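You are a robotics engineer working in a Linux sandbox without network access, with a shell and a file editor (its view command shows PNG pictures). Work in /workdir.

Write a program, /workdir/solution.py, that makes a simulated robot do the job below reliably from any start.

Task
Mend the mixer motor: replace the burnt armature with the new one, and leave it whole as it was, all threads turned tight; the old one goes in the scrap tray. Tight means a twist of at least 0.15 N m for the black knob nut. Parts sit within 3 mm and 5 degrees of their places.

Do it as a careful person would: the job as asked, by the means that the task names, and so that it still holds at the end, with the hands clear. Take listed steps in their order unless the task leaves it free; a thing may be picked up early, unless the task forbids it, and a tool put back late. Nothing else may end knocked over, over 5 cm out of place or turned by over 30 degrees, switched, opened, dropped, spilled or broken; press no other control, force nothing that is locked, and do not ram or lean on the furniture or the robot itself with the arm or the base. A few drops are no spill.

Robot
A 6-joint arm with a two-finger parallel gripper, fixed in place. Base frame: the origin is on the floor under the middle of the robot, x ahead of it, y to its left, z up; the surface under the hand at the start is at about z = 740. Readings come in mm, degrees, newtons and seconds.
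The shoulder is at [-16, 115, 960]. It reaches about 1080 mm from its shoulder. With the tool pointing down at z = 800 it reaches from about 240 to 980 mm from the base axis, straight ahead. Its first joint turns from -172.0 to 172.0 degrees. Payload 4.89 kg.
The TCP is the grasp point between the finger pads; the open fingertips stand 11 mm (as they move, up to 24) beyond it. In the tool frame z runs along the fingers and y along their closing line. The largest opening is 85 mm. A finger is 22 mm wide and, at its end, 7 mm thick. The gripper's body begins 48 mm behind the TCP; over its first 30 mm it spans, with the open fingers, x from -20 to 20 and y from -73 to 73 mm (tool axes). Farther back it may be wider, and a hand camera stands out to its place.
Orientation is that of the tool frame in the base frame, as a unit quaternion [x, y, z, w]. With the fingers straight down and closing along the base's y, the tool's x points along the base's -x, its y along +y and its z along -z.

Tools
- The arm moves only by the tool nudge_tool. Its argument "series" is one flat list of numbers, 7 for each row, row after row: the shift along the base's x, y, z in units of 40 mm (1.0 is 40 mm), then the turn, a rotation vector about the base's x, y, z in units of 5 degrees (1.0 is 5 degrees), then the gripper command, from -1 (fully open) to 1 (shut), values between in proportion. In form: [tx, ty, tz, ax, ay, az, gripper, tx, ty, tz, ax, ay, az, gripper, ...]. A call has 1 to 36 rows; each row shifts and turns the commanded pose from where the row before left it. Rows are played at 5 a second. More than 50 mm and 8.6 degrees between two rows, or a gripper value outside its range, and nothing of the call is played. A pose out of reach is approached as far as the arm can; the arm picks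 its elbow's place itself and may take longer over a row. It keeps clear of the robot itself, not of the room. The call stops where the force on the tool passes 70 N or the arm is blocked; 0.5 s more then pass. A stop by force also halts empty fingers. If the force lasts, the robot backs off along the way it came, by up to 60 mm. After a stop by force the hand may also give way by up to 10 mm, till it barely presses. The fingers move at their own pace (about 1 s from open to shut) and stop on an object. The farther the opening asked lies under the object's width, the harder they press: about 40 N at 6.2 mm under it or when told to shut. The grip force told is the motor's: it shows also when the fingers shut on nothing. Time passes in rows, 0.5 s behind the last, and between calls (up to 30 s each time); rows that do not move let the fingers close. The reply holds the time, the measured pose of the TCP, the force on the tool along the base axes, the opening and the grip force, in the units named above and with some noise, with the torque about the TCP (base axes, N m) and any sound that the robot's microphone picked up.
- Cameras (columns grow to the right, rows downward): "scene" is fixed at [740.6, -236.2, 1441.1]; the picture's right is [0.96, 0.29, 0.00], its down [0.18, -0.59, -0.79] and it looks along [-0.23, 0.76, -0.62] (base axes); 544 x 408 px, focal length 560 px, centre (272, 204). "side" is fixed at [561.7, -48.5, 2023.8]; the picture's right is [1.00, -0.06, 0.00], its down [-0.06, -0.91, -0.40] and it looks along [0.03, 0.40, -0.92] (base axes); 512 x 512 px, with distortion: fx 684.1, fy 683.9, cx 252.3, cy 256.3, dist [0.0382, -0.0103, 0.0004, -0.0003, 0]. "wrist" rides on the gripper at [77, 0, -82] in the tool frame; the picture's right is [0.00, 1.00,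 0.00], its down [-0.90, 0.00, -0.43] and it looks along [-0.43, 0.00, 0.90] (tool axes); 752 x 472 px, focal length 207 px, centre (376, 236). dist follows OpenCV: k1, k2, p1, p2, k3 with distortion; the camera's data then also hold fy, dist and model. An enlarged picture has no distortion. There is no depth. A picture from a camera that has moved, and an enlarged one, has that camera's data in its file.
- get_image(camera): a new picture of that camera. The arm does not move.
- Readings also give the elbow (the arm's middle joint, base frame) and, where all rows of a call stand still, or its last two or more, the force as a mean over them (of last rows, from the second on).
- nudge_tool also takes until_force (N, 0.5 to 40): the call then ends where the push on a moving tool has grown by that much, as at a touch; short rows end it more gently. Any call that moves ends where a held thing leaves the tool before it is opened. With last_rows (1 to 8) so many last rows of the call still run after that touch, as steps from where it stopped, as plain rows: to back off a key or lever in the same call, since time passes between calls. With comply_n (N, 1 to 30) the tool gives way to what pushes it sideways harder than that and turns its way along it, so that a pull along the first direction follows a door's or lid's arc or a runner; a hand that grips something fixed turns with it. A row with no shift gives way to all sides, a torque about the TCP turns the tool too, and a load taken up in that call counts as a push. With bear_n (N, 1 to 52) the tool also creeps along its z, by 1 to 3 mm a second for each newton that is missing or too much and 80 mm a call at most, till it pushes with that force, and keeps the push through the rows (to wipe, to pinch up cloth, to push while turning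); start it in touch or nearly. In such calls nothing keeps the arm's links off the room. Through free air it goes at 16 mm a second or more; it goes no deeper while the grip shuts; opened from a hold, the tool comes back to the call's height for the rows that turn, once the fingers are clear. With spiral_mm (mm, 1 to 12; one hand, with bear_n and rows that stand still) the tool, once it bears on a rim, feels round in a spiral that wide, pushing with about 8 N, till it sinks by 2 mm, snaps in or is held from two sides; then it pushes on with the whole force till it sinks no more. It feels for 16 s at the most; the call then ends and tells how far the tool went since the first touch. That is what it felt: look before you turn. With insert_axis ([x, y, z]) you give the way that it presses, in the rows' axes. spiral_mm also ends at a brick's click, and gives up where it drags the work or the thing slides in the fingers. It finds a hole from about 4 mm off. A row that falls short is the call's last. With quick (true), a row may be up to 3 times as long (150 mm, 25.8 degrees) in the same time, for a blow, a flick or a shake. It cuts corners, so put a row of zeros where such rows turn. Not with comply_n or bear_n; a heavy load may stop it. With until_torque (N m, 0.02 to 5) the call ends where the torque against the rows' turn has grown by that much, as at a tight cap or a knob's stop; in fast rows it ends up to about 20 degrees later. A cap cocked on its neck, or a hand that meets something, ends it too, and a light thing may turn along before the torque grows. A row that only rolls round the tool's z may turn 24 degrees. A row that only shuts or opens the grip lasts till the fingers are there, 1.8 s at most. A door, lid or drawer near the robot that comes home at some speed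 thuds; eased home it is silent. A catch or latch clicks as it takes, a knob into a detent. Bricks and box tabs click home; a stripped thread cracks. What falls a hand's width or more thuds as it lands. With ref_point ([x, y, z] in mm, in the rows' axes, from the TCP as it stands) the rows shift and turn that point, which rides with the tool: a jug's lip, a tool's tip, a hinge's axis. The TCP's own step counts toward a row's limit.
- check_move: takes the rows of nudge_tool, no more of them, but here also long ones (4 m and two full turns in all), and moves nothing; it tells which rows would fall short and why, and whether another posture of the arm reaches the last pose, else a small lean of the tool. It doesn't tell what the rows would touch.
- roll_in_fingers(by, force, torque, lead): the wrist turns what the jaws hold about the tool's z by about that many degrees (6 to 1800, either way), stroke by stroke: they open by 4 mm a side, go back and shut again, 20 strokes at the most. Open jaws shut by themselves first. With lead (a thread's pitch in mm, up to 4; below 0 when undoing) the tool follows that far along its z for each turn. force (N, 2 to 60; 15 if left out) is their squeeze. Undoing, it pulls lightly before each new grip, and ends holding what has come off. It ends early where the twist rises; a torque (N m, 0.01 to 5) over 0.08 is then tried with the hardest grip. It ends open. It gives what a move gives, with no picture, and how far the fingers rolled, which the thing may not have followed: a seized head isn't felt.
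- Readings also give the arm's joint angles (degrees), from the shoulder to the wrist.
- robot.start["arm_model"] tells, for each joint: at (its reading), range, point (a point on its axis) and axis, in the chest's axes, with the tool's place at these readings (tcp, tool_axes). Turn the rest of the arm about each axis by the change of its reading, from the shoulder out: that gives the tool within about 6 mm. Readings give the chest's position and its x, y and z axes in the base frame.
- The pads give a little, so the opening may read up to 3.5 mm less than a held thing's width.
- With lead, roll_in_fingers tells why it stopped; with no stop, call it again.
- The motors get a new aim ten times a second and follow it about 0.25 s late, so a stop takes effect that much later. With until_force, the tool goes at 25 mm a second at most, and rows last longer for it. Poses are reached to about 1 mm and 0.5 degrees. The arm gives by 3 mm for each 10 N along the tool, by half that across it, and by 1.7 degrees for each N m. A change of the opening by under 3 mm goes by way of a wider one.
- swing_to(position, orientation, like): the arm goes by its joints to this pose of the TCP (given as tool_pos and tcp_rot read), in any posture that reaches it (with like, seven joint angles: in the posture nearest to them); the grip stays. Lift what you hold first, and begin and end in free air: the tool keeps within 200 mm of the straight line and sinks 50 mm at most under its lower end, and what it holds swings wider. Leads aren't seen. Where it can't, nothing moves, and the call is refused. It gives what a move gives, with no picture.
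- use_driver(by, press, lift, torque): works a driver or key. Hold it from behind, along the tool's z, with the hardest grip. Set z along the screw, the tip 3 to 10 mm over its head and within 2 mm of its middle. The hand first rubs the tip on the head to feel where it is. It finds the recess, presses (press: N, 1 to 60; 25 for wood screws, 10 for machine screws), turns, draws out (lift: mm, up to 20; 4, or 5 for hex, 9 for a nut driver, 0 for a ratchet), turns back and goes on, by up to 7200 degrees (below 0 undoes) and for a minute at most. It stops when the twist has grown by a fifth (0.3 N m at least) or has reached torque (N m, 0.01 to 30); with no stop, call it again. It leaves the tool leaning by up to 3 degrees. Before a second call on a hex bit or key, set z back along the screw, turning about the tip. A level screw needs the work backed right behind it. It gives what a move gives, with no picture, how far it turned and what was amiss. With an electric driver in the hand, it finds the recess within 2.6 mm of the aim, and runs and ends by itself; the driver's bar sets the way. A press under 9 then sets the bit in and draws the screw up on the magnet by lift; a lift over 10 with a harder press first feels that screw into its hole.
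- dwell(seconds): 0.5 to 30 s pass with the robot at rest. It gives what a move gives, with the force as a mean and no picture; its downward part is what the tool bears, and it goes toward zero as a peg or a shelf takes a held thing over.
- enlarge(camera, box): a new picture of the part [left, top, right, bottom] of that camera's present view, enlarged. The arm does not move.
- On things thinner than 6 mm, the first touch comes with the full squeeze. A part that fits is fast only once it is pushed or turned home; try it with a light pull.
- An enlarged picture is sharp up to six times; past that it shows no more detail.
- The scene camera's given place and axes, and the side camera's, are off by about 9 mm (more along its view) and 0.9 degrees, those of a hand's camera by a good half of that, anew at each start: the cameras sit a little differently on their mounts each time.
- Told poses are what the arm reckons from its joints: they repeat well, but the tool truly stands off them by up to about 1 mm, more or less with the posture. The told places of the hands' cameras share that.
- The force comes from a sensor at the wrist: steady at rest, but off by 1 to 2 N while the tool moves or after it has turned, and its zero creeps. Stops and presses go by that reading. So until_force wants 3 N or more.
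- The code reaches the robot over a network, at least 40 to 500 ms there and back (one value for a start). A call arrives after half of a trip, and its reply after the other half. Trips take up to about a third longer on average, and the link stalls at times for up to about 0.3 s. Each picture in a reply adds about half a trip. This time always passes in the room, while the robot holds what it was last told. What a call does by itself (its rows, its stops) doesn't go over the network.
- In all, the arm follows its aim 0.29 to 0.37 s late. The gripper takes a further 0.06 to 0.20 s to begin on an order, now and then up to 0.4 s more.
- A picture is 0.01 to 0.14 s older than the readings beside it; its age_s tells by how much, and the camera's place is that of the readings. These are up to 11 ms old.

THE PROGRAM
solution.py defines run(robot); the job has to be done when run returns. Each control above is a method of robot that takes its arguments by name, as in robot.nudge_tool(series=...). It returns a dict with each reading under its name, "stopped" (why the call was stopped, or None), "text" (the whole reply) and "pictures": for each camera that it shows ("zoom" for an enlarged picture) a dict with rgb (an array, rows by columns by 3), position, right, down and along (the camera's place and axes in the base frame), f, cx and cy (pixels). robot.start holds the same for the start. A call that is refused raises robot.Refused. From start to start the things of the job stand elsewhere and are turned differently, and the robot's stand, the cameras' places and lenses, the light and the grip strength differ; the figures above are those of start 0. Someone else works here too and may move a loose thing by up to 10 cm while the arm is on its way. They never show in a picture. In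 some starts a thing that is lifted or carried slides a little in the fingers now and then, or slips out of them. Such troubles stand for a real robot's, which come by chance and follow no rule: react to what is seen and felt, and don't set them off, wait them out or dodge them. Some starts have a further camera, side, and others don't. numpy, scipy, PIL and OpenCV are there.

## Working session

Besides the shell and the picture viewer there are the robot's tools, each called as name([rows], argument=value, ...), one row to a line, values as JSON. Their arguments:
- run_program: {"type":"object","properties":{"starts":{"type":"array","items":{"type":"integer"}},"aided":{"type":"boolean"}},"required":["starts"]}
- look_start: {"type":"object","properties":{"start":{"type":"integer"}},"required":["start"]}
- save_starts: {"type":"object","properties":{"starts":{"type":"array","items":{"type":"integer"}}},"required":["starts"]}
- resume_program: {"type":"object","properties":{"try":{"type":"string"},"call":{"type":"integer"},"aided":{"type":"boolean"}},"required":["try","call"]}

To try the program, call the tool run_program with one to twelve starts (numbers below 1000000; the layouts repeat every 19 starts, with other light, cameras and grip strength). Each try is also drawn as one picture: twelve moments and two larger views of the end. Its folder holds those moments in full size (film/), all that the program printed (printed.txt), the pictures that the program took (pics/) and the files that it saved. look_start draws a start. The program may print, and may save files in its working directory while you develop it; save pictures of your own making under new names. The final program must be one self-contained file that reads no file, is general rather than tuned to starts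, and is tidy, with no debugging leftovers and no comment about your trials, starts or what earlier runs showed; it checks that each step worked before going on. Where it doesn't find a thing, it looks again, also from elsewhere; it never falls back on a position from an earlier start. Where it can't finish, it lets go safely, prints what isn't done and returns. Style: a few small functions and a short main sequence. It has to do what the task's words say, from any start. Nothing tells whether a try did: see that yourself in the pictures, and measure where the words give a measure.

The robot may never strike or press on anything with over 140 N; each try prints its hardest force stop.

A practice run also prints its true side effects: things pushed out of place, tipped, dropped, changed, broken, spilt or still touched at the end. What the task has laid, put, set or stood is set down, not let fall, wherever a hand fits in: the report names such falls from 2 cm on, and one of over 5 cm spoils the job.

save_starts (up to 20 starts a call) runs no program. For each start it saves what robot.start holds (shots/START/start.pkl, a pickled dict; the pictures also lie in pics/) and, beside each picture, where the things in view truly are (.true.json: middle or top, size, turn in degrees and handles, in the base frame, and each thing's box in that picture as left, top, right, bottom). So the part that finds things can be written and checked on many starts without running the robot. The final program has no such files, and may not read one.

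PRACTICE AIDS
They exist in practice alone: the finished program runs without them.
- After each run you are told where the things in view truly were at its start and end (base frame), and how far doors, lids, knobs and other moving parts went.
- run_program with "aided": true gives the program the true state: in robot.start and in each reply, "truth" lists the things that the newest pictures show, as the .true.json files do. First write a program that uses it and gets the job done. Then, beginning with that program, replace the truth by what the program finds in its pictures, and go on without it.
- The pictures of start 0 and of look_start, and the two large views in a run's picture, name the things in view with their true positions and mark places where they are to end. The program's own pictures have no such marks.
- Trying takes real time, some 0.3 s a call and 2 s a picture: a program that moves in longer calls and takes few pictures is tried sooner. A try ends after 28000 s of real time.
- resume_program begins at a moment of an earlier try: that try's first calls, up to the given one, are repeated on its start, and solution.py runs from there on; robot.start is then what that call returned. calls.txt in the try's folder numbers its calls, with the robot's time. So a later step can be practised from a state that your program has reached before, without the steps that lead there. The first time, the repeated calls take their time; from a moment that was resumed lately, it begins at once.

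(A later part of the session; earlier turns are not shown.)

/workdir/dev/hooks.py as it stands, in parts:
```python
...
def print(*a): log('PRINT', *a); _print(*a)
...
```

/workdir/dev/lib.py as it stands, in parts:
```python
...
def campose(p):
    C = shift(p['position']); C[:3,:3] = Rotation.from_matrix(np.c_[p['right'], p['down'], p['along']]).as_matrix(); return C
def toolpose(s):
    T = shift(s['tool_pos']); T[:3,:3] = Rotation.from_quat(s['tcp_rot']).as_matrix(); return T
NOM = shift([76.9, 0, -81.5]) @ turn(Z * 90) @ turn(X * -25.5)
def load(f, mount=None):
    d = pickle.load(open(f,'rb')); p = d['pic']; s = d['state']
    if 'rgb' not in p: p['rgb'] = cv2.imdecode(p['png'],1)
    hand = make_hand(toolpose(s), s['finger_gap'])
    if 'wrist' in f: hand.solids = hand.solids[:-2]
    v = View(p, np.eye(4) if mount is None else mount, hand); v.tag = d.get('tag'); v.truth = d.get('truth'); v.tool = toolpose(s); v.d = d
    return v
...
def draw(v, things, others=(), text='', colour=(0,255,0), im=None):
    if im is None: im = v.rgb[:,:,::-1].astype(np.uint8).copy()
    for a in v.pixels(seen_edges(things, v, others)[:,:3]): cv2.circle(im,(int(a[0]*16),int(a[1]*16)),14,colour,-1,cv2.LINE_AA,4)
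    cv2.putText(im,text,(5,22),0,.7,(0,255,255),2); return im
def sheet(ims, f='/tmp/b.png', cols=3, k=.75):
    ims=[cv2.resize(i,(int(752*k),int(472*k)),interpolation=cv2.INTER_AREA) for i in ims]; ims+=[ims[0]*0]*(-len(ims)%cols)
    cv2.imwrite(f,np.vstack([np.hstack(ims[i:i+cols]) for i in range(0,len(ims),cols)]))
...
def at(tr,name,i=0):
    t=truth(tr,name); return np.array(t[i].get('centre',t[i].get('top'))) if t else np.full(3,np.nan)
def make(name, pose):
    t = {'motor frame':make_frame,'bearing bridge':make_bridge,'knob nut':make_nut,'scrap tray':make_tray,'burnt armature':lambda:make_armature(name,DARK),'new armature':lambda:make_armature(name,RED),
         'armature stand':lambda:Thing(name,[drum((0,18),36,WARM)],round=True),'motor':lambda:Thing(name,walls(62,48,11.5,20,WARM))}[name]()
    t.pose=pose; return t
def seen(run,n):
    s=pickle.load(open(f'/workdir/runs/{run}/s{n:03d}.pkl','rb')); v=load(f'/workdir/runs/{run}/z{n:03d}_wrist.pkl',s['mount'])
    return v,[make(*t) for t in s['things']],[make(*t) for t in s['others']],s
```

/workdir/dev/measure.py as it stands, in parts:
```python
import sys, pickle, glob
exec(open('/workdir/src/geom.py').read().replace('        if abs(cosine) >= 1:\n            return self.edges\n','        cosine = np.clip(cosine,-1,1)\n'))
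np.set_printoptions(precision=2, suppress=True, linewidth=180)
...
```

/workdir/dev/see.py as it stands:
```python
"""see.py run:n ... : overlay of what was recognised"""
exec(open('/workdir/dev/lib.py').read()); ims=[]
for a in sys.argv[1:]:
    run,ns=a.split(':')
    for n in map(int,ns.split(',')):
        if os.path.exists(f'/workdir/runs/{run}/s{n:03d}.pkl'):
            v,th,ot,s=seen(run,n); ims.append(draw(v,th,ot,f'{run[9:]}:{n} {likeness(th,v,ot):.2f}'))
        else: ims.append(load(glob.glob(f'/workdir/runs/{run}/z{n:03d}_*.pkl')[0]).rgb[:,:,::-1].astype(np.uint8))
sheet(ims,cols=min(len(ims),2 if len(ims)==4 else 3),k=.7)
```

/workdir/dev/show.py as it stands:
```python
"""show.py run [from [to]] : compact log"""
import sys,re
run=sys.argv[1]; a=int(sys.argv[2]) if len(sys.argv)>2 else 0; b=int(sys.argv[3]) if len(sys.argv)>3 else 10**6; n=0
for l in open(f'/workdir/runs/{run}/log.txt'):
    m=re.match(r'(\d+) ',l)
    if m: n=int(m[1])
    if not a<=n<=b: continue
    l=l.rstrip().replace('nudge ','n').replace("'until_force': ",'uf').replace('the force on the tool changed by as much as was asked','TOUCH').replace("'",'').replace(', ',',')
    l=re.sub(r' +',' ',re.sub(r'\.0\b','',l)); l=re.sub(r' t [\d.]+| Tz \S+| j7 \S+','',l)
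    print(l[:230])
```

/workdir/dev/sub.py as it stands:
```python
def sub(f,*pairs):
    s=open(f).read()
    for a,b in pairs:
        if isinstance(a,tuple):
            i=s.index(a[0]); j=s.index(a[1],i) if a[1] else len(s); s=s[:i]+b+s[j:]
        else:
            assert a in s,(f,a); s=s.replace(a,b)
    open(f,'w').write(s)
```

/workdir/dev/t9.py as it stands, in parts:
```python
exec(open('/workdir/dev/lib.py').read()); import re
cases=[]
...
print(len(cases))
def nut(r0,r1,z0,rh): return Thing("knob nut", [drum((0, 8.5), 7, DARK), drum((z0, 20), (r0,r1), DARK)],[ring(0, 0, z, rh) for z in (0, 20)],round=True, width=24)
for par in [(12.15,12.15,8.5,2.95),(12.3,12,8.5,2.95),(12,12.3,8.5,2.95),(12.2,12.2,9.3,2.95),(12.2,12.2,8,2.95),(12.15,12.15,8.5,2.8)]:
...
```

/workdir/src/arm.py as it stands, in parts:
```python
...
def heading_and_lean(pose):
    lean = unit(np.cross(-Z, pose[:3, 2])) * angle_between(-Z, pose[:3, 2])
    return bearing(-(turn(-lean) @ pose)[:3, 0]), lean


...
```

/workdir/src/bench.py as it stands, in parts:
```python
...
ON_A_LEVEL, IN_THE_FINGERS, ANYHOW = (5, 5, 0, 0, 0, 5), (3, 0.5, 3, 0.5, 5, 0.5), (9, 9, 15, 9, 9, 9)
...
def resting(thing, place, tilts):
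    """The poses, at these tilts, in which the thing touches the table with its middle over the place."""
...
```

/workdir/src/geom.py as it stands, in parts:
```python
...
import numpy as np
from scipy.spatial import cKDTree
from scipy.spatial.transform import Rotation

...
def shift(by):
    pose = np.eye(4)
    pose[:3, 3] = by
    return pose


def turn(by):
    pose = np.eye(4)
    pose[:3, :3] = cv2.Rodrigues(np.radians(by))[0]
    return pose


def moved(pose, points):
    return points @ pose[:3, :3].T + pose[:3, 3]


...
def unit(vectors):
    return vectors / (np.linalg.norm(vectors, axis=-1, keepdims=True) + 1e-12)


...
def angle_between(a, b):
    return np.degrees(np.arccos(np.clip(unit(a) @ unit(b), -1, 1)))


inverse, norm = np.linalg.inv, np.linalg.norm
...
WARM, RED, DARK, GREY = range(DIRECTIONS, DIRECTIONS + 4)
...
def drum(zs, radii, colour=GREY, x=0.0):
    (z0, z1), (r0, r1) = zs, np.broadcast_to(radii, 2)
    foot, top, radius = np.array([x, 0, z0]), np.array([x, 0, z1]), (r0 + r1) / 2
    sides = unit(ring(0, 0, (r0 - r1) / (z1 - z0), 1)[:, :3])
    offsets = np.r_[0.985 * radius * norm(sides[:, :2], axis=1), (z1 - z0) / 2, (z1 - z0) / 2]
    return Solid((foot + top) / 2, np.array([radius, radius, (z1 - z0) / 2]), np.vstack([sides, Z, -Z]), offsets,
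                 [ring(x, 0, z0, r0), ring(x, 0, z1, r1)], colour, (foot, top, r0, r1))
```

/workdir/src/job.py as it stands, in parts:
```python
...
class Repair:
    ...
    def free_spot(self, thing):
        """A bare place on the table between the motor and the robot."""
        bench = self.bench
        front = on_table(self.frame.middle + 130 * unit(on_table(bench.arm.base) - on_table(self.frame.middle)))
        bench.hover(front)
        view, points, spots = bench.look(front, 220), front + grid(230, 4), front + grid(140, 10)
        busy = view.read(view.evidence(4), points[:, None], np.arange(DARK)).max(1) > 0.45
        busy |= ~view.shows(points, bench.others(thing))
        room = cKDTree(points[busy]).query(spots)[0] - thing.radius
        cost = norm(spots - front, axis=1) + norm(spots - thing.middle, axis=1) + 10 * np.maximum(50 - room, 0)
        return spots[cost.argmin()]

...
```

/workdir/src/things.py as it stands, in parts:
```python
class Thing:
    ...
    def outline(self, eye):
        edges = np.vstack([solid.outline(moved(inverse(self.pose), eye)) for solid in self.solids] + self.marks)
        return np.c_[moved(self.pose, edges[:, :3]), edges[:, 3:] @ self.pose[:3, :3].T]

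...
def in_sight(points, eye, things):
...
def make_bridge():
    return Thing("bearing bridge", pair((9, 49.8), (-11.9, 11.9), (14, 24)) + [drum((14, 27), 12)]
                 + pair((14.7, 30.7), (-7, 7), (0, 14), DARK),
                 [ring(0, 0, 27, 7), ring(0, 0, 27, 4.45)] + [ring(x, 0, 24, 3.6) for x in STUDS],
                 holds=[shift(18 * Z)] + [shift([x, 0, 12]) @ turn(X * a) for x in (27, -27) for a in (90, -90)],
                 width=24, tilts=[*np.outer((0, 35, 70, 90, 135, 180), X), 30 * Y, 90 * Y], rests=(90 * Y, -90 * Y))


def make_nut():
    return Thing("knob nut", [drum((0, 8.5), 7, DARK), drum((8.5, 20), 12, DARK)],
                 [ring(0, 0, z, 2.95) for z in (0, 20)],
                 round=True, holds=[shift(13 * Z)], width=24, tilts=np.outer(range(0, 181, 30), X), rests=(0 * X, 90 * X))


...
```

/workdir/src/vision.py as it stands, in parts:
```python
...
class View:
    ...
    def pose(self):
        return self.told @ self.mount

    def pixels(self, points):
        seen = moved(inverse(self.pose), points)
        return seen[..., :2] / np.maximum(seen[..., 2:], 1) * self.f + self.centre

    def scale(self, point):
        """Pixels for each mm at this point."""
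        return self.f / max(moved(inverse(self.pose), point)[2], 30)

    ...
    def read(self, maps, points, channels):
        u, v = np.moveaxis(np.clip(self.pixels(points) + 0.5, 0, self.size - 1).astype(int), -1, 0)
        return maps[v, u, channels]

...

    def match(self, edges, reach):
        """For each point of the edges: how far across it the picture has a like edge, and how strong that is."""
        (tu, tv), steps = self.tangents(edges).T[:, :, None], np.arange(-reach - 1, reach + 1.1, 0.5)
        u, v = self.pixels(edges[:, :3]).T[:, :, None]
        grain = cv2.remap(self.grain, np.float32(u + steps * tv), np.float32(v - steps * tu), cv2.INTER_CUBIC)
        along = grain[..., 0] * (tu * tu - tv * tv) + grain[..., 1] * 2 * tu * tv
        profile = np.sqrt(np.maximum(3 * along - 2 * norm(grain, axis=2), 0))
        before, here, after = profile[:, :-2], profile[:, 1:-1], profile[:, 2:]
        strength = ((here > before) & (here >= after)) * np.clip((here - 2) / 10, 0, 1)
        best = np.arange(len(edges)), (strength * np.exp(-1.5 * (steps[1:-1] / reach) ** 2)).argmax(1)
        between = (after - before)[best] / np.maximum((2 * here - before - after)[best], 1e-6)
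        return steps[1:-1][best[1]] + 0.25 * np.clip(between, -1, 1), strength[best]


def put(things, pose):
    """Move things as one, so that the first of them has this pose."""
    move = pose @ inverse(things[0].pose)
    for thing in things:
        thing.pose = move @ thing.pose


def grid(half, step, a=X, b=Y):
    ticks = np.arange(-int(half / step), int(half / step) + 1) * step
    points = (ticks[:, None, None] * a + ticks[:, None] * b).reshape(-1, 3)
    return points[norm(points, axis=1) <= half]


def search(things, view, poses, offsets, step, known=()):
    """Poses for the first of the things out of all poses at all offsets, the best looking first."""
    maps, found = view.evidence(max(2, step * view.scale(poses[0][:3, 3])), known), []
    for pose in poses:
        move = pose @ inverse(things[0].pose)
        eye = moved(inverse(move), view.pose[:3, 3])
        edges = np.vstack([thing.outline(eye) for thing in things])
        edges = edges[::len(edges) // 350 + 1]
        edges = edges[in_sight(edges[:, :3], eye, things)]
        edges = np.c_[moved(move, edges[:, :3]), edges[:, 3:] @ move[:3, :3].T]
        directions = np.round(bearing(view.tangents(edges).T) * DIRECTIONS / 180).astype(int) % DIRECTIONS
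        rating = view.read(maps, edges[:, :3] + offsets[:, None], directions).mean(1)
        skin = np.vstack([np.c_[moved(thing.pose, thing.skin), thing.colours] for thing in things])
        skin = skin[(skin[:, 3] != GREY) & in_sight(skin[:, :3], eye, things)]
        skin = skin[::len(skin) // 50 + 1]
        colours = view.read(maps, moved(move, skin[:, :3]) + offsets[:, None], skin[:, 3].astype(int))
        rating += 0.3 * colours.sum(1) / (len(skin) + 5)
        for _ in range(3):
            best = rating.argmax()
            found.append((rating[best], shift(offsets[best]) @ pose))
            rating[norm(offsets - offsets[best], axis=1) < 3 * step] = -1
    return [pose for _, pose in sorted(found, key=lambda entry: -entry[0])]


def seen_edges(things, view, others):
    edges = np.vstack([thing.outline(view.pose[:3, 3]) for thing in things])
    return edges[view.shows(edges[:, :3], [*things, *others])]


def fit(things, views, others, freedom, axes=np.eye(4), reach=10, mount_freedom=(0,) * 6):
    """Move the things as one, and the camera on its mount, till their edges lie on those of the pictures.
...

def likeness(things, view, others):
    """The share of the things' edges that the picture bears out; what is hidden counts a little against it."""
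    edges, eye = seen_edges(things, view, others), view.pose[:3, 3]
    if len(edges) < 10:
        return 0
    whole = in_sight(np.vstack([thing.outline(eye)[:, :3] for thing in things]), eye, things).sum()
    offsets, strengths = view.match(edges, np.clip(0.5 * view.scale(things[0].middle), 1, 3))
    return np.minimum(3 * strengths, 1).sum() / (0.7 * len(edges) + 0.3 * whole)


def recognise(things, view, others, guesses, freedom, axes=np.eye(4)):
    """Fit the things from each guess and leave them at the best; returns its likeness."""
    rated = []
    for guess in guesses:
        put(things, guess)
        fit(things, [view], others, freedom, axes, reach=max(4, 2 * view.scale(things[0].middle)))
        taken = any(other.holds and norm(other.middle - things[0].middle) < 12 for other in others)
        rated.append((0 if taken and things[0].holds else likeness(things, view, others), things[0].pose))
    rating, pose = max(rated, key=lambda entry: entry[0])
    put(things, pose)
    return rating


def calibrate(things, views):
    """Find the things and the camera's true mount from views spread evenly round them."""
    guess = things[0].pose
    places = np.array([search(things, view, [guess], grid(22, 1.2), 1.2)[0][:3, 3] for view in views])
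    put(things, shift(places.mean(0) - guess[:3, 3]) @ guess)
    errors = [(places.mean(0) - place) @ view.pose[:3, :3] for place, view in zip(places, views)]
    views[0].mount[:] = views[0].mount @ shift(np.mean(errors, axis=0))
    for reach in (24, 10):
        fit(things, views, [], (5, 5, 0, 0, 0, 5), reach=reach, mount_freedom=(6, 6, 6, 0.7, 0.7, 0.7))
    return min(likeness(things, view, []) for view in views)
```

```bash
cd /workdir && cat > /tmp/e.py <<'E'
exec(open('/workdir/dev/sub.py').read())
sub('src/things.py',
('drum((0, 8.5), 7, DARK), drum((8.5, 20), 12, DARK)','drum((0, 8.6), 7, DARK), drum((8.6, 20), 12.1, DARK)'),
('tilts=[*np.outer((0, 35, 70, 90, 135, 180), X), 30 * Y, 90 * Y]','tilts=[*np.outer((0, 35, 71, 90, 135, 180), X), 30 * Y, 90 * Y]'),
('np.outer(range(0, 181, 30), X)','np.outer((0, 30, 58, 90, 120, 150, 180), X)'))
sub('src/vision.py',
('''    def match(self''','''    def shares(self, edges):
        """Weights with which edges that coincide in the picture count once."""
        cells = np.round(self.pixels(edges[:, :3]) / self.scale(edges[0, :3]) / 3) @ [1, 1e4]
        _, index, counts = np.unique(cells, return_inverse=True, return_counts=True)
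        return 1 / counts[index]

    def match(self'''),
('''        rating = view.read(maps, edges[:, :3] + offsets[:, None], directions).mean(1)
''','''        shares = view.shares(edges)
        rating = view.read(maps, edges[:, :3] + offsets[:, None], directions) @ shares / shares.sum()
'''),
('''        rating += 0.3 * colours.sum(1) / (len(skin) + 5)
''','''        rating = (rating + 0.3 * colours.sum(1) / (len(skin) + 5)) * np.sqrt(shares.sum())
'''),
(('def likeness','def calibrate'),
'''def likeness(things, view, others):
    """The share of the things' edges that the picture bears out; what is hidden counts a little against it."""
    edges, eye = seen_edges(things, view, others), view.pose[:3, 3]
    if len(edges) < 10:
        return 0
    whole = in_sight(np.vstack([thing.outline(eye)[:, :3] for thing in things]), eye, things).sum()
    strengths, shares = view.match(edges, np.clip(0.5 * view.scale(things[0].middle), 1, 3))[1], view.shares(edges)
    return np.minimum(3 * strengths, 1) @ shares / shares.sum() / (0.8 + 0.2 * whole / len(edges))


def recognise(things, views, others, guesses, freedom, axes=np.eye(4), shakes=0):
    """Fit the things from each guess, then from shaken copies of the best; returns the likeness that they end with."""
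    first, best, dice = things[0], (-1, None), np.random.default_rng(0)
    for guess in [*guesses, *[None] * shakes]:
        if guess is None:
            shake, pivot = 0.4 * dice.normal(0, freedom), shift(moved(best[1], first.centre) - axes[:3, 3]) @ axes
            guess = pivot @ shift(shake[:3]) @ turn(shake[3:]) @ inverse(pivot) @ best[1]
        put(things, guess)
        fit(things, views, others, freedom, axes, reach=max(4, 2 * views[0].scale(first.middle)))
        rating = np.mean([likeness(things, view, others) for view in views])
        best = max(best, (rating, first.pose), key=lambda entry: entry[0])
    put(things, best[1])
    return best[0]


'''))
E
python /tmp/e.py; cat > dev/cases.py <<'E'
"""collect hover pictures with loose parts in them"""
exec(open('/workdir/dev/lib.py').read()); import re
out=[]
for run in sorted(glob.glob('/workdir/runs/0[1-9][0-9]_*')):
    if int(run.split('/')[-1][:3])<14: continue
    states=sorted((int(re.findall(r'(\d+)\.pkl',f)[0]),f) for f in glob.glob(run+'/s*.pkl'))
    for f in sorted(glob.glob(run+'/z*_wrist.pkl')):
        n=int(re.findall(r'z(\d+)',f)[0]); d=pickle.load(open(f,'rb'))
        if d['state']['tool_pos'][2]<1030 or not d['truth']: continue
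        st=[s for k,s in states if k<=n and k>14]
        if not st: continue
        s=pickle.load(open(st[-1],'rb')); known=s['things']+s.get('others',[])
        if (s['mount']==np.eye(4)).all(): continue
        p=d['pic']; C=campose(p)@s['mount']; half=236/p['f']*(C[2,3]-760)/-C[2,2]
        centre=C[:3,:3]@[(376-p['cx'])/p['f'],(236-p['cy'])/p['f'],1]; centre=C[:3,3]+centre*(760-C[2,3])/centre[2]
        for t in d['truth']:
            name=t['name'].replace('black ','')
            if name not in ('knob nut','bearing bridge','burnt armature','new armature'): continue
            q=moved(inverse(C),np.array(t['centre'])); uv=q[:2]/q[2]*p['f']+[p['cx'],p['cy']]
            m=(25 if 'nut' in name else 45)*p['f']/q[2]
            if q[2]>0 and m<uv[0]<752-m and m<uv[1]<472-m and t['centre'][2]<900 and norm((t['centre']-centre)[:2])<200:
                out.append(dict(f=f,run=run.split('/')[-1],n=n,name=name,t=t,mount=s['mount'],known=known,wide=half>130,centre=centre,half=half))
pickle.dump(out,open('/tmp/cases.pkl','wb'))
from collections import Counter; print(sorted(Counter((c['wide'],c['name'],round(c['t']['tilt'],-1),c['t']['centre'][2]>790) for c in out).items()))
E
python dev/cases.py | sed 's/np\.//g'
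```

```text
[((False_, 'bearing bridge', 0, False), 13), ((False_, 'bearing bridge', 90, False), 9), ((False_, 'burnt armature', 0, True), 1), ((False_, 'burnt armature', 90, False), 103), ((False_, 'burnt armature', 100, False), 3), ((False_, 'knob nut', 0, False), 47), ((False_, 'knob nut', 0, True), 18), ((False_, 'knob nut', 60, False), 1), ((False_, 'knob nut', 180, False), 2), ((False_, 'new armature', 0, True), 6), ((True_, 'bearing bridge', 0, False), 15), ((True_, 'bearing bridge', 0, True), 71), ((True_, 'bearing bridge', 90, False), 10), ((True_, 'burnt armature', 0, True), 78), ((True_, 'burnt armature', 90, False), 30), ((True_, 'burnt armature', 100, False), 7), ((True_, 'knob nut', 0, False), 111), ((True_, 'knob nut', 0, True), 66), ((True_, 'knob nut', 60, False), 6), ((True_, 'knob nut', 90, False), 7), ((True_, 'knob nut', 180, False), 3), ((True_, 'new armature', 0, True), 11)]
```

```bash
cd /workdir && cat > dev/t10.py <<'E'
"""single close view: find the part in any pose"""
exec(open('/workdir/dev/lib.py').read()); cv2.setNumThreads(1)
cases=[c for c in pickle.load(open('/tmp/cases.pkl','rb')) if not c['wide'] and norm((c['t']['centre']-c['centre'])[:2])<45]
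seen_=set(); keep=[]
for c in cases:
    v=pickle.load(open(c['f'],'rb'))['state']; key=(c['run'],c['name'],*np.round(np.array(c['t']['centre'])/10),round(heading_and_lean(toolpose(v))[0]/40))
    if key not in seen_: seen_.add(key); keep.append(c)
def one(c):
    rng=np.random.default_rng(c['n']); t0=time.time()
    v=load(c['f'],c['mount']); first=make(c['name'],np.eye(4)); true=np.array(c['t']['centre']); middle=true+rng.normal(0,4,3)+unit(true-v.pose[:3,3])*rng.uniform(-25,10)
    others=[make(*k) for k in c['known'] if k[0]!=c['name']]; things=[first]
    offsets, sight = grid(12, 1.5), unit(middle - v.pose[:3, 3]); offsets = np.vstack([offsets + depth * sight for depth in (-30, 0, 30, 60)])
    poses = [shift(middle - moved(pose, first.centre)) @ pose for pose in resting(first, middle, first.tilts)]
    found=search(things, v, poses, offsets, 1.5); t1=time.time(); o=''
    classes={}
    for p in found: classes.setdefault(tuple(p[2,:3].round(2)),[]).append(p)
    for guesses,sh in ((found[:10],0),(found[:10],10),([p for ps in list(classes.values())[:5] for p in ps[:2]],10)):
        r=recognise(things,[v],others,guesses,ANYHOW,shakes=sh); e=first.middle-true; dt=angle_between(Z,first.pose[:3,2])-c['t']['tilt']
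        o+=' | %.2f lat %4.1f dep %5.1f tilt %4.0f%s'%(r,norm(np.cross(e,sight)),e@sight,dt,'*' if abs(dt)>6 or norm(np.cross(e,sight))>2.5 else ' ')
    return f"{c['run'][9:]:>3}:{c['n']:3} {c['name'][:5]} t{c['t']['tilt']:3}"+o+' %.1f %.1f'%(t1-t0,time.time()-t1)
from multiprocessing import Pool
with Pool(2) as p:
    for l in p.imap(one,keep): print(l)
E
OMP_NUM_THREADS=1 OPENBLAS_NUM_THREADS=1 python dev/t10.py
```

```text
  0:163 burnt t 90 | 0.77 lat  0.6 dep   0.5 tilt   -1  | 0.82 lat  0.4 dep   0.5 tilt   -1  | 0.82 lat  0.4 dep   0.5 tilt   -1  3.2 4.5
  0:165 burnt t 90 | 0.81 lat  0.9 dep   1.5 tilt   -0  | 0.81 lat  0.9 dep   1.5 tilt   -0  | 0.81 lat  0.9 dep   1.5 tilt   -0  3.2 3.8
  0:305 new a t  0 | 0.35 lat  4.4 dep  16.3 tilt  108* | 0.39 lat  7.9 dep  -4.1 tilt  119* | 0.73 lat  0.7 dep  -3.9 tilt    0  3.2 3.9
  0:305 knob  t  0 | 0.97 lat  4.3 dep  11.2 tilt   19* | 0.97 lat  4.3 dep  11.2 tilt   19* | 0.99 lat  4.3 dep  10.5 tilt   18* 1.1 2.2
  0:307 knob  t  0 | 0.99 lat  3.2 dep  10.9 tilt   20* | 0.99 lat  3.1 dep  10.1 tilt   19* | 0.99 lat  3.1 dep  10.2 tilt   19* 1.0 1.9
  0:342 knob  t  0 | 0.96 lat  1.0 dep   3.1 tilt    3  | 0.96 lat  1.0 dep   3.1 tilt    3  | 0.99 lat  3.9 dep  11.5 tilt   18* 1.1 1.9
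  0:344 knob  t  0 | 0.99 lat  2.6 dep  10.5 tilt   19* | 0.99 lat  2.6 dep  10.5 tilt   19* | 0.99 lat  2.9 dep  10.0 tilt   18* 1.1 2.3
  1:129 beari t 92 | 0.88 lat  2.7 dep   8.3 tilt   -6* | 0.91 lat  2.5 dep   4.3 tilt   -5  | 0.91 lat  2.5 dep   4.3 tilt   -5  2.8 4.1
  1:131 beari t 92 | 0.91 lat  1.3 dep   7.2 tilt   -6  | 0.91 lat  1.3 dep   7.2 tilt   -6  | 0.91 lat  1.3 dep   7.2 tilt   -6  2.7 3.9
  1:131 burnt t 98 | 0.57 lat  0.4 dep  -0.9 tilt   -3  | 0.75 lat  0.8 dep   1.0 tilt    0  | 0.60 lat  0.9 dep  10.3 tilt   -5  3.1 5.1
 13:151 burnt t 90 | 0.62 lat  0.2 dep   0.5 tilt   -0  | 0.84 lat  0.7 dep   0.2 tilt   -1  | 0.84 lat  0.7 dep   0.2 tilt   -1  3.1 4.7
 13:153 burnt t 90 | 0.74 lat  1.3 dep  -0.5 tilt   -0  | 0.81 lat  0.9 dep   0.1 tilt   -1  | 0.48 lat  2.0 dep  27.2 tilt   17* 3.2 3.9
 13:310 knob  t  0 | 0.98 lat  2.9 dep  12.0 tilt   19* | 1.00 lat  2.4 dep   9.8 tilt   18* | 1.00 lat  2.4 dep   9.8 tilt   18* 1.1 2.0
 13:312 knob  t  0 | 0.96 lat  2.3 dep  12.5 tilt   19* | 0.98 lat  2.6 dep  11.3 tilt   20* | 0.97 lat  2.7 dep  10.1 tilt   16* 1.1 1.9
  8:151 burnt t 90 | 0.86 lat  0.7 dep   0.2 tilt   -1  | 0.86 lat  0.7 dep   0.2 tilt   -1  | 0.86 lat  0.7 dep   0.2 tilt   -1  3.2 4.9
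  8:153 burnt t 90 | 0.80 lat  1.4 dep   3.2 tilt   -1  | 0.81 lat  1.4 dep   3.1 tilt   -1  | 0.81 lat  1.4 dep   3.1 tilt   -1  3.1 4.4
  8:190 beari t  0 | 0.78 lat  3.1 dep   9.5 tilt   13* | 0.96 lat  0.4 dep   0.7 tilt    1  | 0.96 lat  0.4 dep   0.7 tilt    1  2.9 3.8
  8:192 beari t  0 | 0.90 lat  1.6 dep   3.0 tilt    5  | 0.90 lat  1.6 dep   3.0 tilt    5  | 0.90 lat  1.6 dep   3.0 tilt    5  2.9 3.7
  8:317 knob  t  0 | 0.96 lat  0.8 dep   9.0 tilt    6  | 0.96 lat  0.8 dep   9.0 tilt    6  | 0.96 lat  0.8 dep   9.0 tilt    6  1.1 1.9
  8:319 knob  t  0 | 0.94 lat  0.7 dep  -2.7 tilt    3  | 0.95 lat  3.3 dep  10.4 tilt   13* | 0.95 lat  3.3 dep  10.4 tilt   13* 1.1 1.9
  1:101 burnt t 90 | 0.82 lat  0.7 dep   0.6 tilt   -1  | 0.82 lat  0.7 dep   0.6 tilt   -1  | 0.82 lat  0.7 dep   0.6 tilt   -1  3.2 4.5
  1:103 burnt t 90 | 0.67 lat  1.2 dep   0.4 tilt   -1  | 0.83 lat  1.0 dep   0.4 tilt   -1  | 0.83 lat  1.0 dep   0.4 tilt   -1  3.2 4.7
  1:150 burnt t 90 | 0.53 lat  2.2 dep   8.4 tilt   14* | 0.57 lat  1.1 dep   3.4 tilt   13* | 0.57 lat  1.1 dep   3.4 tilt   13* 3.1 4.5
 10: 62 knob  t  0 | 1.00 lat  2.4 dep  15.7 tilt   12* | 1.00 lat  2.4 dep  15.7 tilt   12* | 0.99 lat  3.1 dep  11.0 tilt   16* 1.0 2.1
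 10: 64 knob  t  0 | 1.00 lat  2.9 dep  11.6 tilt   16* | 1.00 lat  2.7 dep   7.5 tilt   15* | 1.00 lat  2.7 dep   7.5 tilt   15* 1.0 1.9
 10:124 burnt t 90 | 0.63 lat  0.9 dep   3.5 tilt   -1  | 0.70 lat  0.8 dep   0.9 tilt   -2  | 0.70 lat  0.8 dep   0.9 tilt   -2  3.2 4.5
 10:126 burnt t 90 | 0.76 lat  0.9 dep   0.7 tilt   -1  | 0.76 lat  0.9 dep   0.7 tilt   -1  | 0.76 lat  0.9 dep   0.7 tilt   -1  3.2 4.9
 10:135 burnt t 90 | 0.59 lat  0.1 dep   6.7 tilt   14* | 0.60 lat  0.4 dep   4.1 tilt   13* | 0.60 lat  0.4 dep   4.1 tilt   13* 3.1 4.1
 14:106 burnt t 90 | 0.64 lat  1.4 dep   0.2 tilt   -1  | 0.65 lat  1.3 dep   0.0 tilt   -0  | 0.65 lat  1.3 dep   0.0 tilt   -0  3.4 4.7
 14:108 burnt t 90 | 0.61 lat  1.7 dep   9.3 tilt  -16* | 0.61 lat  1.7 dep   7.1 tilt  -10* | 0.56 lat  2.1 dep   2.9 tilt   -1  3.1 4.5
 15: 65 knob  t180 | 0.83 lat  1.9 dep   6.2 tilt -178* | 0.83 lat  1.9 dep   6.2 tilt -178* | 0.83 lat  1.9 dep   6.2 tilt -178* 0.9 2.1
 15: 67 knob  t180 | 0.93 lat  0.7 dep  12.0 tilt -170* | 0.95 lat  0.9 dep  11.2 tilt -169* | 0.95 lat  0.9 dep  11.2 tilt -169* 0.9 1.9
 15:149 burnt t 90 | 0.79 lat  0.8 dep   1.3 tilt   -0  | 0.79 lat  0.8 dep   1.3 tilt   -0  | 0.79 lat  0.8 dep   1.3 tilt   -0  3.2 4.6
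 15:156 burnt t 90 | 0.82 lat  0.9 dep   1.4 tilt   -1  | 0.83 lat  0.9 dep   1.2 tilt   -1  | 0.83 lat  0.9 dep   1.2 tilt   -1  3.2 4.4
 15:169 burnt t 90 | 0.80 lat  1.0 dep  -0.1 tilt   -1  | 0.80 lat  1.0 dep  -0.1 tilt   -1  | 0.80 lat  1.0 dep  -0.1 tilt   -1  3.3 4.3
 15:194 burnt t 90 | 0.81 lat  0.5 dep   1.3 tilt   -1  | 0.82 lat  0.5 dep   1.4 tilt   -1  | 0.82 lat  0.5 dep   1.4 tilt   -1  3.0 4.3
 15:213 new a t  0 | 0.88 lat  1.2 dep  -2.5 tilt    0  | 0.88 lat  1.2 dep  -2.5 tilt    0  | 0.88 lat  1.2 dep  -2.5 tilt    0  3.1 4.9
 15:215 new a t  0 | 0.87 lat  0.9 dep  -4.2 tilt    1  | 0.87 lat  0.9 dep  -4.2 tilt    1  | 0.87 lat  0.9 dep  -4.2 tilt    1  3.1 5.0
 16:111 burnt t 90 | 0.89 lat  0.4 dep   0.2 tilt   -0  | 0.89 lat  0.4 dep   0.2 tilt   -0  | 0.58 lat  1.2 dep   0.9 tilt   -0  3.1 4.9
 16:118 burnt t 90 | 0.58 lat  1.1 dep   5.6 tilt    0  | 0.83 lat  0.3 dep   0.6 tilt   -1  | 0.83 lat  0.3 dep   0.6 tilt   -1  3.1 4.8
 16:120 burnt t 90 | 0.65 lat  0.9 dep   0.4 tilt    0  | 0.88 lat  0.2 dep   0.5 tilt   -0  | 0.88 lat  0.2 dep   0.5 tilt   -0  2.9 4.5
 16:158 burnt t 90 | 0.70 lat  0.8 dep   0.2 tilt   -1  | 0.87 lat  0.4 dep   0.3 tilt   -1  | 0.87 lat  0.4 dep   0.3 tilt   -1  3.1 4.4
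 16:231 burnt t 90 | 0.55 lat  1.8 dep   7.6 tilt    2  | 0.55 lat  1.8 dep   7.6 tilt    2  | 0.55 lat  1.8 dep   7.6 tilt    2  3.2 4.2
 16:236 burnt t 90 | 0.63 lat  0.2 dep   3.6 tilt  -11* | 0.78 lat  0.7 dep   5.5 tilt   -2  | 0.78 lat  0.7 dep   5.5 tilt   -2  3.3 4.4
 16:256 knob  t  0 | 0.97 lat  0.6 dep  -1.2 tilt    2  | 0.97 lat  0.6 dep  -1.2 tilt    2  | 0.97 lat  0.6 dep  -1.2 tilt    2  1.0 1.9
 16:271 burnt t 90 | 0.69 lat  0.5 dep   4.1 tilt   14* | 0.69 lat  0.5 dep   4.1 tilt   14* | 0.69 lat  0.5 dep   4.1 tilt   14* 3.0 4.6
 16:281 burnt t 90 | 0.75 lat  1.0 dep  -0.7 tilt   -0  | 0.82 lat  0.9 dep  -0.7 tilt    0  | 0.82 lat  0.9 dep  -0.7 tilt    0  3.2 4.9
 16:297 knob  t  0 | 0.98 lat  1.2 dep  -6.6 tilt    1  | 1.00 lat  1.3 dep  -6.1 tilt    1  | 1.00 lat  1.3 dep  -6.1 tilt    1  1.0 2.0
 16:389 new a t  0 | 0.82 lat  0.1 dep  -2.6 tilt    0  | 0.82 lat  0.1 dep  -2.6 tilt    0  | 0.82 lat  0.1 dep  -2.6 tilt    0  3.4 4.5
 18:105 burnt t 90 | 0.86 lat  0.8 dep   0.9 tilt   -0  | 0.86 lat  0.8 dep   0.7 tilt   -1  | 0.86 lat  0.8 dep   0.7 tilt   -1  3.1 4.8
 18:107 burnt t 90 | 0.65 lat  1.0 dep   0.8 tilt   -1  | 0.77 lat  1.2 dep   0.7 tilt   -0  | 0.77 lat  1.2 dep   0.7 tilt   -0  3.6 4.6
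 21:112 burnt t 90 | 0.69 lat  1.6 dep   1.6 tilt   -2  | 0.70 lat  1.4 dep  -0.7 tilt   -1  | 0.70 lat  1.4 dep  -0.7 tilt   -1  3.1 4.6
 21:119 burnt t 90 | 0.56 lat  3.1 dep  13.8 tilt  -16* | 0.77 lat  1.7 dep   7.4 tilt   -5  | 0.77 lat  1.7 dep   7.4 tilt   -5  3.6 4.6
 21:121 burnt t 90 | 0.71 lat  1.7 dep  -0.6 tilt   -0  | 0.85 lat  1.1 dep  -0.1 tilt   -0  | 0.83 lat  1.3 dep   0.2 tilt   -1  3.1 5.0
 21:248 knob  t  0 | 0.92 lat  2.1 dep  12.7 tilt   19* | 0.95 lat  2.1 dep  11.5 tilt   19* | 0.95 lat  2.1 dep  11.5 tilt   19* 1.1 2.2
 21:250 knob  t  0 | 0.99 lat  4.1 dep  12.2 tilt   19* | 0.99 lat  4.1 dep  12.2 tilt   19* | 0.95 lat  1.1 dep  -3.1 tilt    3  1.1 2.1
 22:102 burnt t 90 | 0.83 lat  0.8 dep   0.3 tilt   -1  | 0.84 lat  0.8 dep   0.2 tilt   -0  | 0.84 lat  0.8 dep   0.2 tilt   -0  3.2 4.7
 22:109 burnt t 90 | 0.72 lat  0.6 dep  -1.9 tilt    0  | 0.72 lat  0.3 dep  -0.1 tilt   -0  | 0.71 lat  0.3 dep   1.6 tilt   -2  3.2 4.5
 22:111 burnt t 90 | 0.72 lat  0.9 dep  -0.7 tilt   -1  | 0.72 lat  0.9 dep  -0.7 tilt   -1  | 0.72 lat  0.9 dep  -0.7 tilt   -1  3.3 4.4
 23: 94 beari t 90 | 0.79 lat  0.9 dep   1.7 tilt    0  | 0.79 lat  0.9 dep   1.7 tilt    0  | 0.79 lat  0.9 dep   1.7 tilt    0  3.1 3.9
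 23: 96 beari t 90 | 0.93 lat  0.4 dep   3.1 tilt    0  | 0.94 lat  0.4 dep   3.3 tilt    1  | 0.94 lat  0.4 dep   3.3 tilt    1  2.9 3.6
 23:123 burnt t  0 | 0.88 lat  0.3 dep  -2.2 tilt    0  | 0.88 lat  0.3 dep  -2.2 tilt    0  | 0.88 lat  0.3 dep  -2.2 tilt    0  3.1 3.9
 23:125 beari t  0 | 0.94 lat  0.7 dep   0.3 tilt    1  | 0.96 lat  0.7 dep   1.1 tilt    1  | 0.96 lat  0.7 dep   1.1 tilt    1  2.5 3.2
 23:133 beari t  0 | 0.92 lat  0.8 dep   1.5 tilt    3  | 0.92 lat  0.8 dep   1.5 tilt    3  | 0.92 lat  0.8 dep   1.5 tilt    3  2.6 3.2
 23:152 beari t  0 | 0.97 lat  0.2 dep   0.9 tilt    1  | 0.97 lat  0.2 dep   0.9 tilt    1  | 0.97 lat  0.2 dep   0.9 tilt    1  2.4 3.5
 23:154 beari t  0 | 0.94 lat  0.5 dep   2.0 tilt    2  | 0.94 lat  0.5 dep   2.0 tilt    2  | 0.94 lat  0.5 dep   2.0 tilt    2  2.6 3.5
 23:171 beari t  0 | 0.86 lat  0.9 dep   1.0 tilt    5  | 0.86 lat  0.9 dep   1.0 tilt    5  | 0.86 lat  0.9 dep   1.0 tilt    5  2.7 3.6
 23:178 beari t  0 | 0.93 lat  0.5 dep   2.5 tilt    1  | 0.93 lat  0.5 dep   2.5 tilt    1  | 0.93 lat  0.5 dep   2.5 tilt    1  2.8 3.7
 23:183 beari t  0 | 0.84 lat  0.2 dep   1.9 tilt    0  | 0.84 lat  0.2 dep   1.9 tilt    0  | 0.84 lat  0.2 dep   1.9 tilt    0  2.8 3.6
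 23:233 burnt t 90 | 0.89 lat  0.6 dep   0.5 tilt   -1  | 0.89 lat  0.6 dep   0.5 tilt   -1  | 0.89 lat  0.6 dep   0.5 tilt   -1  3.0 4.2
 23:235 burnt t 90 | 0.83 lat  0.6 dep   0.3 tilt   -1  | 0.85 lat  0.6 dep   0.4 tilt   -1  | 0.85 lat  0.6 dep   0.4 tilt   -1  3.0 4.1
 24: 62 knob  t  0 | 0.96 lat  2.9 dep  12.3 tilt   16* | 0.96 lat  2.9 dep  12.3 tilt   16* | 0.96 lat  2.9 dep  12.3 tilt   16* 1.0 1.9
 24: 64 knob  t  0 | 0.99 lat  1.9 dep  12.4 tilt   11* | 1.00 lat  2.0 dep  10.9 tilt   12* | 1.00 lat  2.0 dep  10.9 tilt   12* 1.1 2.0
 24: 86 knob  t  0 | 1.00 lat  2.6 dep  14.8 tilt   10* | 1.00 lat  2.6 dep  14.8 tilt   10* | 1.00 lat  3.4 dep  11.0 tilt   15* 1.1 2.0
 25: 65 knob  t 58 | 0.84 lat  0.2 dep   1.2 tilt   -0  | 0.90 lat  0.2 dep  -0.5 tilt   -0  | 0.90 lat  0.2 dep  -0.5 tilt   -0  1.0 2.1
 25: 67 knob  t  0 | 1.00 lat  2.7 dep  16.6 tilt   15* | 1.00 lat  2.7 dep  16.6 tilt   15* | 1.00 lat  1.7 dep  16.1 tilt   11* 1.0 1.9
 25: 69 knob  t  0 | 1.00 lat  3.2 dep  13.9 tilt   18* | 1.00 lat  2.2 dep  12.1 tilt   11* | 1.00 lat  2.2 dep  12.1 tilt   11* 0.8 1.7
 25:100 knob  t  0 | 1.00 lat  3.0 dep  16.0 tilt   16* | 1.00 lat  3.0 dep  16.0 tilt   16* | 1.00 lat  2.5 dep   8.6 tilt   12* 1.0 1.9
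  7:110 burnt t 90 | 0.82 lat  0.6 dep   0.6 tilt   -0  | 0.85 lat  0.5 dep   0.7 tilt   -1  | 0.85 lat  0.5 dep   0.7 tilt   -1  2.8 3.9
  7:112 burnt t 90 | 0.84 lat  0.6 dep   3.1 tilt   -1  | 0.85 lat  0.5 dep   1.3 tilt    0  | 0.85 lat  0.5 dep   1.3 tilt    0  3.1 4.1
```

```bash
cd /workdir && python dev/show.py 015_start15 60 125 | grep "SEE\|CONF\|STEP\|uf4" | cut -c1-150; python dev/see.py 015_start15:65,67,71 015_start25:65 015_start24:62,64
```

```text
 SEE 63 knob nut 0.04 [366. 343. 806.] tilt 29.9 err [-37.7 -30. 56.1] t180
 CONFIRM False [361. 338. 775.] [366. 343. 806.] tilt 29.9 err [-37.7 -30. 56.1] t180
 SEE 65 knob nut 0.84 [404. 374. 752.] tilt 178 err [0.1 0.6 2.4] t180
 CONFIRM True [405. 374. 750.] [404. 374. 750.] tilt 177.3 err [0.2 1.5 0.2] t180
 SEE 73 knob nut 0.79 [403. 374. 750.] tilt 177.3 err [-0.6 1.1 0.2] t180
 SEE 81 knob nut 0.90 [407. 373. 767.] tilt 177.6 err [ 2.8 -1.2 -0.3] t180 slide [-2.1 0.7 2.7] [ 0.1 -3.7 -0.1]
 SEE 83 knob nut 0.88 [332. 317. 778.] tilt 88.8 err [ 0.6 0.3 -1.1] t88 slide [ 0.4 0.1 -0.7] [ 0.1 1. -0.1]
85 n11 {uf4} [342.7,303.6,766.9] h-50 l47.6 F [0.3,-0.1,0.6] gap 24.8 33.7 stopped in row 9: TOUCH
 SEE 90 knob nut 0.87 [332. 318. 752.] tilt 90 err [ 0.4 0.6 -0.3] t90
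 SEE 92 knob nut 0.91 [333. 317. 752.] tilt 90 err [ 1. 0.2 -0.3] t90
 SEE 101 knob nut 0.96 [334. 317. 768.] tilt 76.8 err [ 1.5 -1.4 -2.2] t90 slide [-0.9 0.4 1.5] [ 0.1 13.2 0. ]
 SEE 103 knob nut 0.98 [331. 319. 776.] tilt 0.2 err [-1.1 1.6 -0.4] t13 slide [ 0.6 0.2 -0.5] [ 0. -0.1 0. ]
105 n11 {uf4} [339.5,309.9,770.8] h-45 l32.1 F [0.1,0.2,0.4] gap 24.8 33.7 stopped in row 7: TOUCH
 SEE 108 knob nut 1.00 [335. 315. 750.] tilt 0 err [ 0.4 -0.4 0. ] t0
STEP park [bearing bridge] frame [504.1 347.8 740. ] tilt 0 yaw -45
 SEE 112 bearing bridge 0.83 [504. 347. 838.] tilt 0 err [ 0.1 -0.5 0.5] t0
 SEE 119 bearing bridge 0.88 [504. 348. 882.] tilt 0.3 err [-0.1 -0.3 0.3] t0 slide [-0.4 0.8 0.1] [ 0. 0.3 -0.3]
 SEE 121 bearing bridge 0.90 [482. 167. 778.] tilt 0.5 err [ 0.8 -0.9 -0.5] t0 slide [-0.1 0. 0.1] [-0. -0.4 -0. ]
123 n11 {uf4} [481.3,167.2,774] h-45 l0.4 F [0.7,0.1,0.5] gap 24 33.8 stopped in row 8: TOUCH
```

View /tmp/b.png

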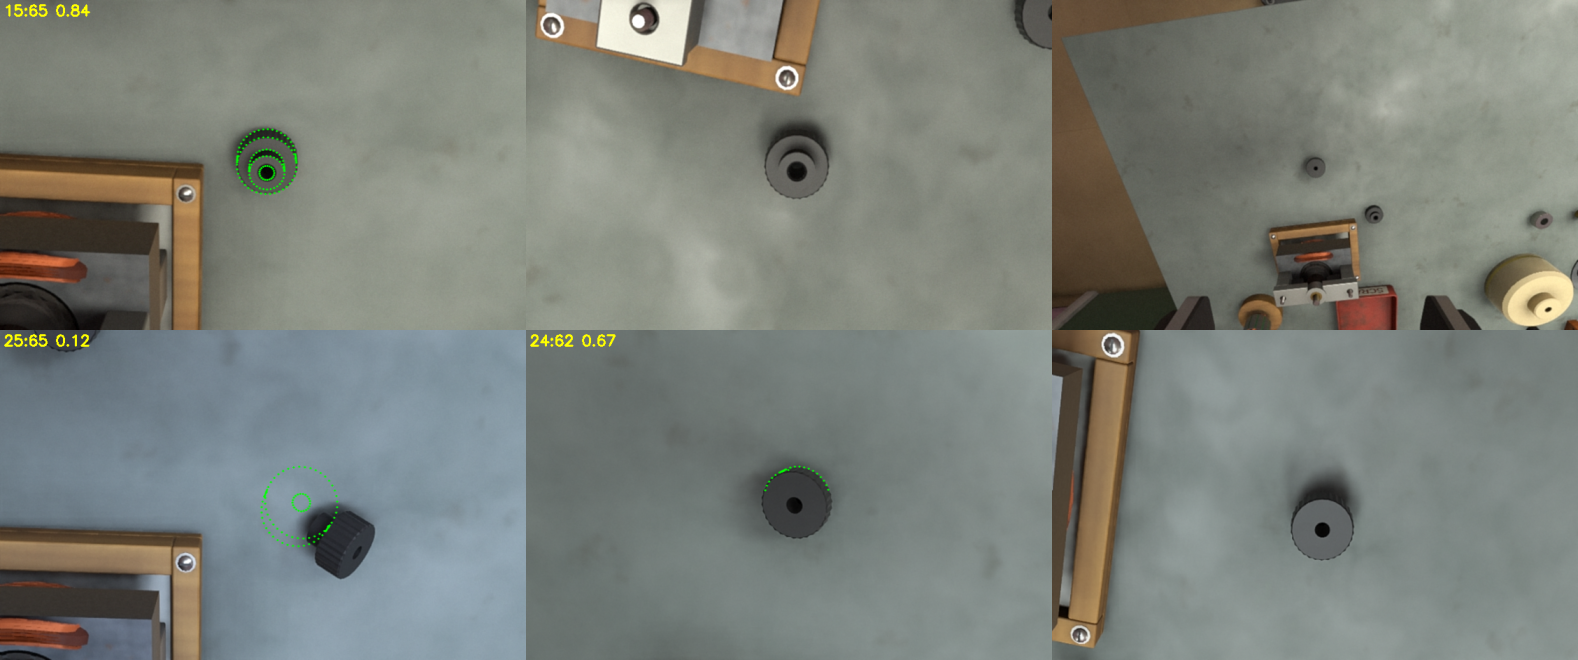

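```bash
cd /workdir && cat > /tmp/e.py <<'E'
exec(open('/workdir/dev/sub.py').read())
sub('src/geom.py',('from scipy.spatial import cKDTree\n','from scipy.spatial.distance import cdist\n'))
sub('src/job.py',('cKDTree(points[busy]).query(spots)[0]','cdist(spots, points[busy]).min(1, initial=999)'))
sub('src/vision.py',
(('        cells = np.round','    def match(self'),
'''        spots = self.pixels(edges[:, :3]) / self.scale(edges[0, :3])
        return 1 / np.maximum(1 - cdist(spots, spots) / 3, 0).sum(1)

'''),
(('def likeness','def calibrate'),
'''def likeness(things, view, others):
    """The share of the things' edges that the picture bears out, and how much edge speaks for them on balance."""
    edges, eye = seen_edges(things, view, others), view.pose[:3, 3]
    if len(edges) < 10:
        return 0, 0
    hidden = in_sight(np.vstack([thing.outline(eye)[:, :3] for thing in things]), eye, things).sum() / len(edges) - 1
    strengths, shares = view.match(edges, np.clip(0.5 * view.scale(things[0].middle), 1, 3))[1], view.shares(edges)
    borne = np.minimum(3 * strengths, 1) @ shares
    return borne / shares.sum() / (1 + 0.15 * hidden), borne - 0.4 * shares.sum()


def recognise(things, views, others, guesses, freedom, axes=np.eye(4)):
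    """Fit the things from each guess, then from shaken copies of the best; returns the share that they end with."""
    first, tried, dice = things[0], [], np.random.default_rng(0)
    for guess in [*guesses, *[None] * 12]:
        if guess is None:
            shake, pivot = 0.4 * dice.normal(0, freedom), shift(first.middle - axes[:3, 3]) @ axes
            guess = pivot @ shift(shake[:3]) @ turn(shake[3:]) @ inverse(pivot) @ first.pose
        put(things, guess)
        fit(things, views, others, freedom, axes, reach=max(4, 2 * views[0].scale(first.middle)))
        shares, balances = zip(*[likeness(things, view, others) for view in views])
        tried.append((sum(balances), min(shares), first.pose))
        _, share, pose = max(tried, key=lambda entry: entry[0])
        put(things, pose)
    return share


'''),('min(likeness(things, view, []) for','min(likeness(things, view, [])[0] for'))
sub('dev/see.py',('likeness(th,v,ot)','likeness(th,v,ot)[0]'))
sub('dev/t10.py',(('    for guesses,sh in','        o+='),'''    for guesses in (found[:10],found[:6]+[ps[0] for ps in classes.values()]):
        r=recognise(things,[v],others,guesses,ANYHOW); e=first.middle-true; dt=angle_between(Z,first.pose[:3,2])-c['t']['tilt']
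'''))
sub('dev/t9.py',('def nut(','def nut_('))
E
python /tmp/e.py; export OMP_NUM_THREADS=1 OPENBLAS_NUM_THREADS=1; python dev/t10.py > /tmp/o.txt; wc -l /tmp/o.txt; grep "\*\| 0\.[0-5][0-9] lat" /tmp/o.txt
cat > /tmp/t.py <<'E'
exec(open('/workdir/dev/lib.py').read()); ims=[]
for run,n in (('015_start23',207),('015_start23',220),('015_start16',89),('015_start16',103)):
    v,th,ot,s=seen(run,n); t=th[0]; t.pose[:2,3]=at(v.truth,'mixer scrap')[:2]; ims.append(draw(v,th,ot,'%.2f'%likeness(th,v,ot)[0]))
sheet(ims,cols=2,k=1.1)
E
python /tmp/t.py
```

```text
80 /tmp/o.txt
  0:305 new a t  0 | 0.36 lat  4.4 dep  16.3 tilt  108* | 0.75 lat  0.7 dep  -3.9 tilt    0  3.1 3.4
  0:305 knob  t  0 | 0.96 lat  0.9 dep  -0.5 tilt    3  | 0.99 lat  4.3 dep  10.6 tilt   18* 0.9 1.7
 13:153 burnt t 90 | 0.51 lat  2.2 dep  30.9 tilt   15* | 0.51 lat  2.2 dep  30.9 tilt   15* 3.1 3.5
 10: 64 knob  t  0 | 1.00 lat  2.9 dep  11.6 tilt   16* | 1.00 lat  2.9 dep  11.6 tilt   16* 0.9 1.8
 10:135 burnt t 90 | 0.58 lat  0.1 dep   6.7 tilt   14* | 0.58 lat  0.1 dep   6.7 tilt   14* 3.1 3.9
 15: 67 knob  t180 | 0.90 lat  1.8 dep   1.1 tilt -176* | 0.75 lat  1.0 dep   3.6 tilt   -4  1.1 2.0
 24: 64 knob  t  0 | 0.89 lat  1.3 dep  -9.7 tilt    7* | 0.89 lat  1.3 dep  -9.7 tilt    7* 1.1 1.9
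 25: 69 knob  t  0 | 0.92 lat  2.1 dep  -2.6 tilt   11* | 0.92 lat  2.1 dep  -2.6 tilt   11* 0.9 1.8
```

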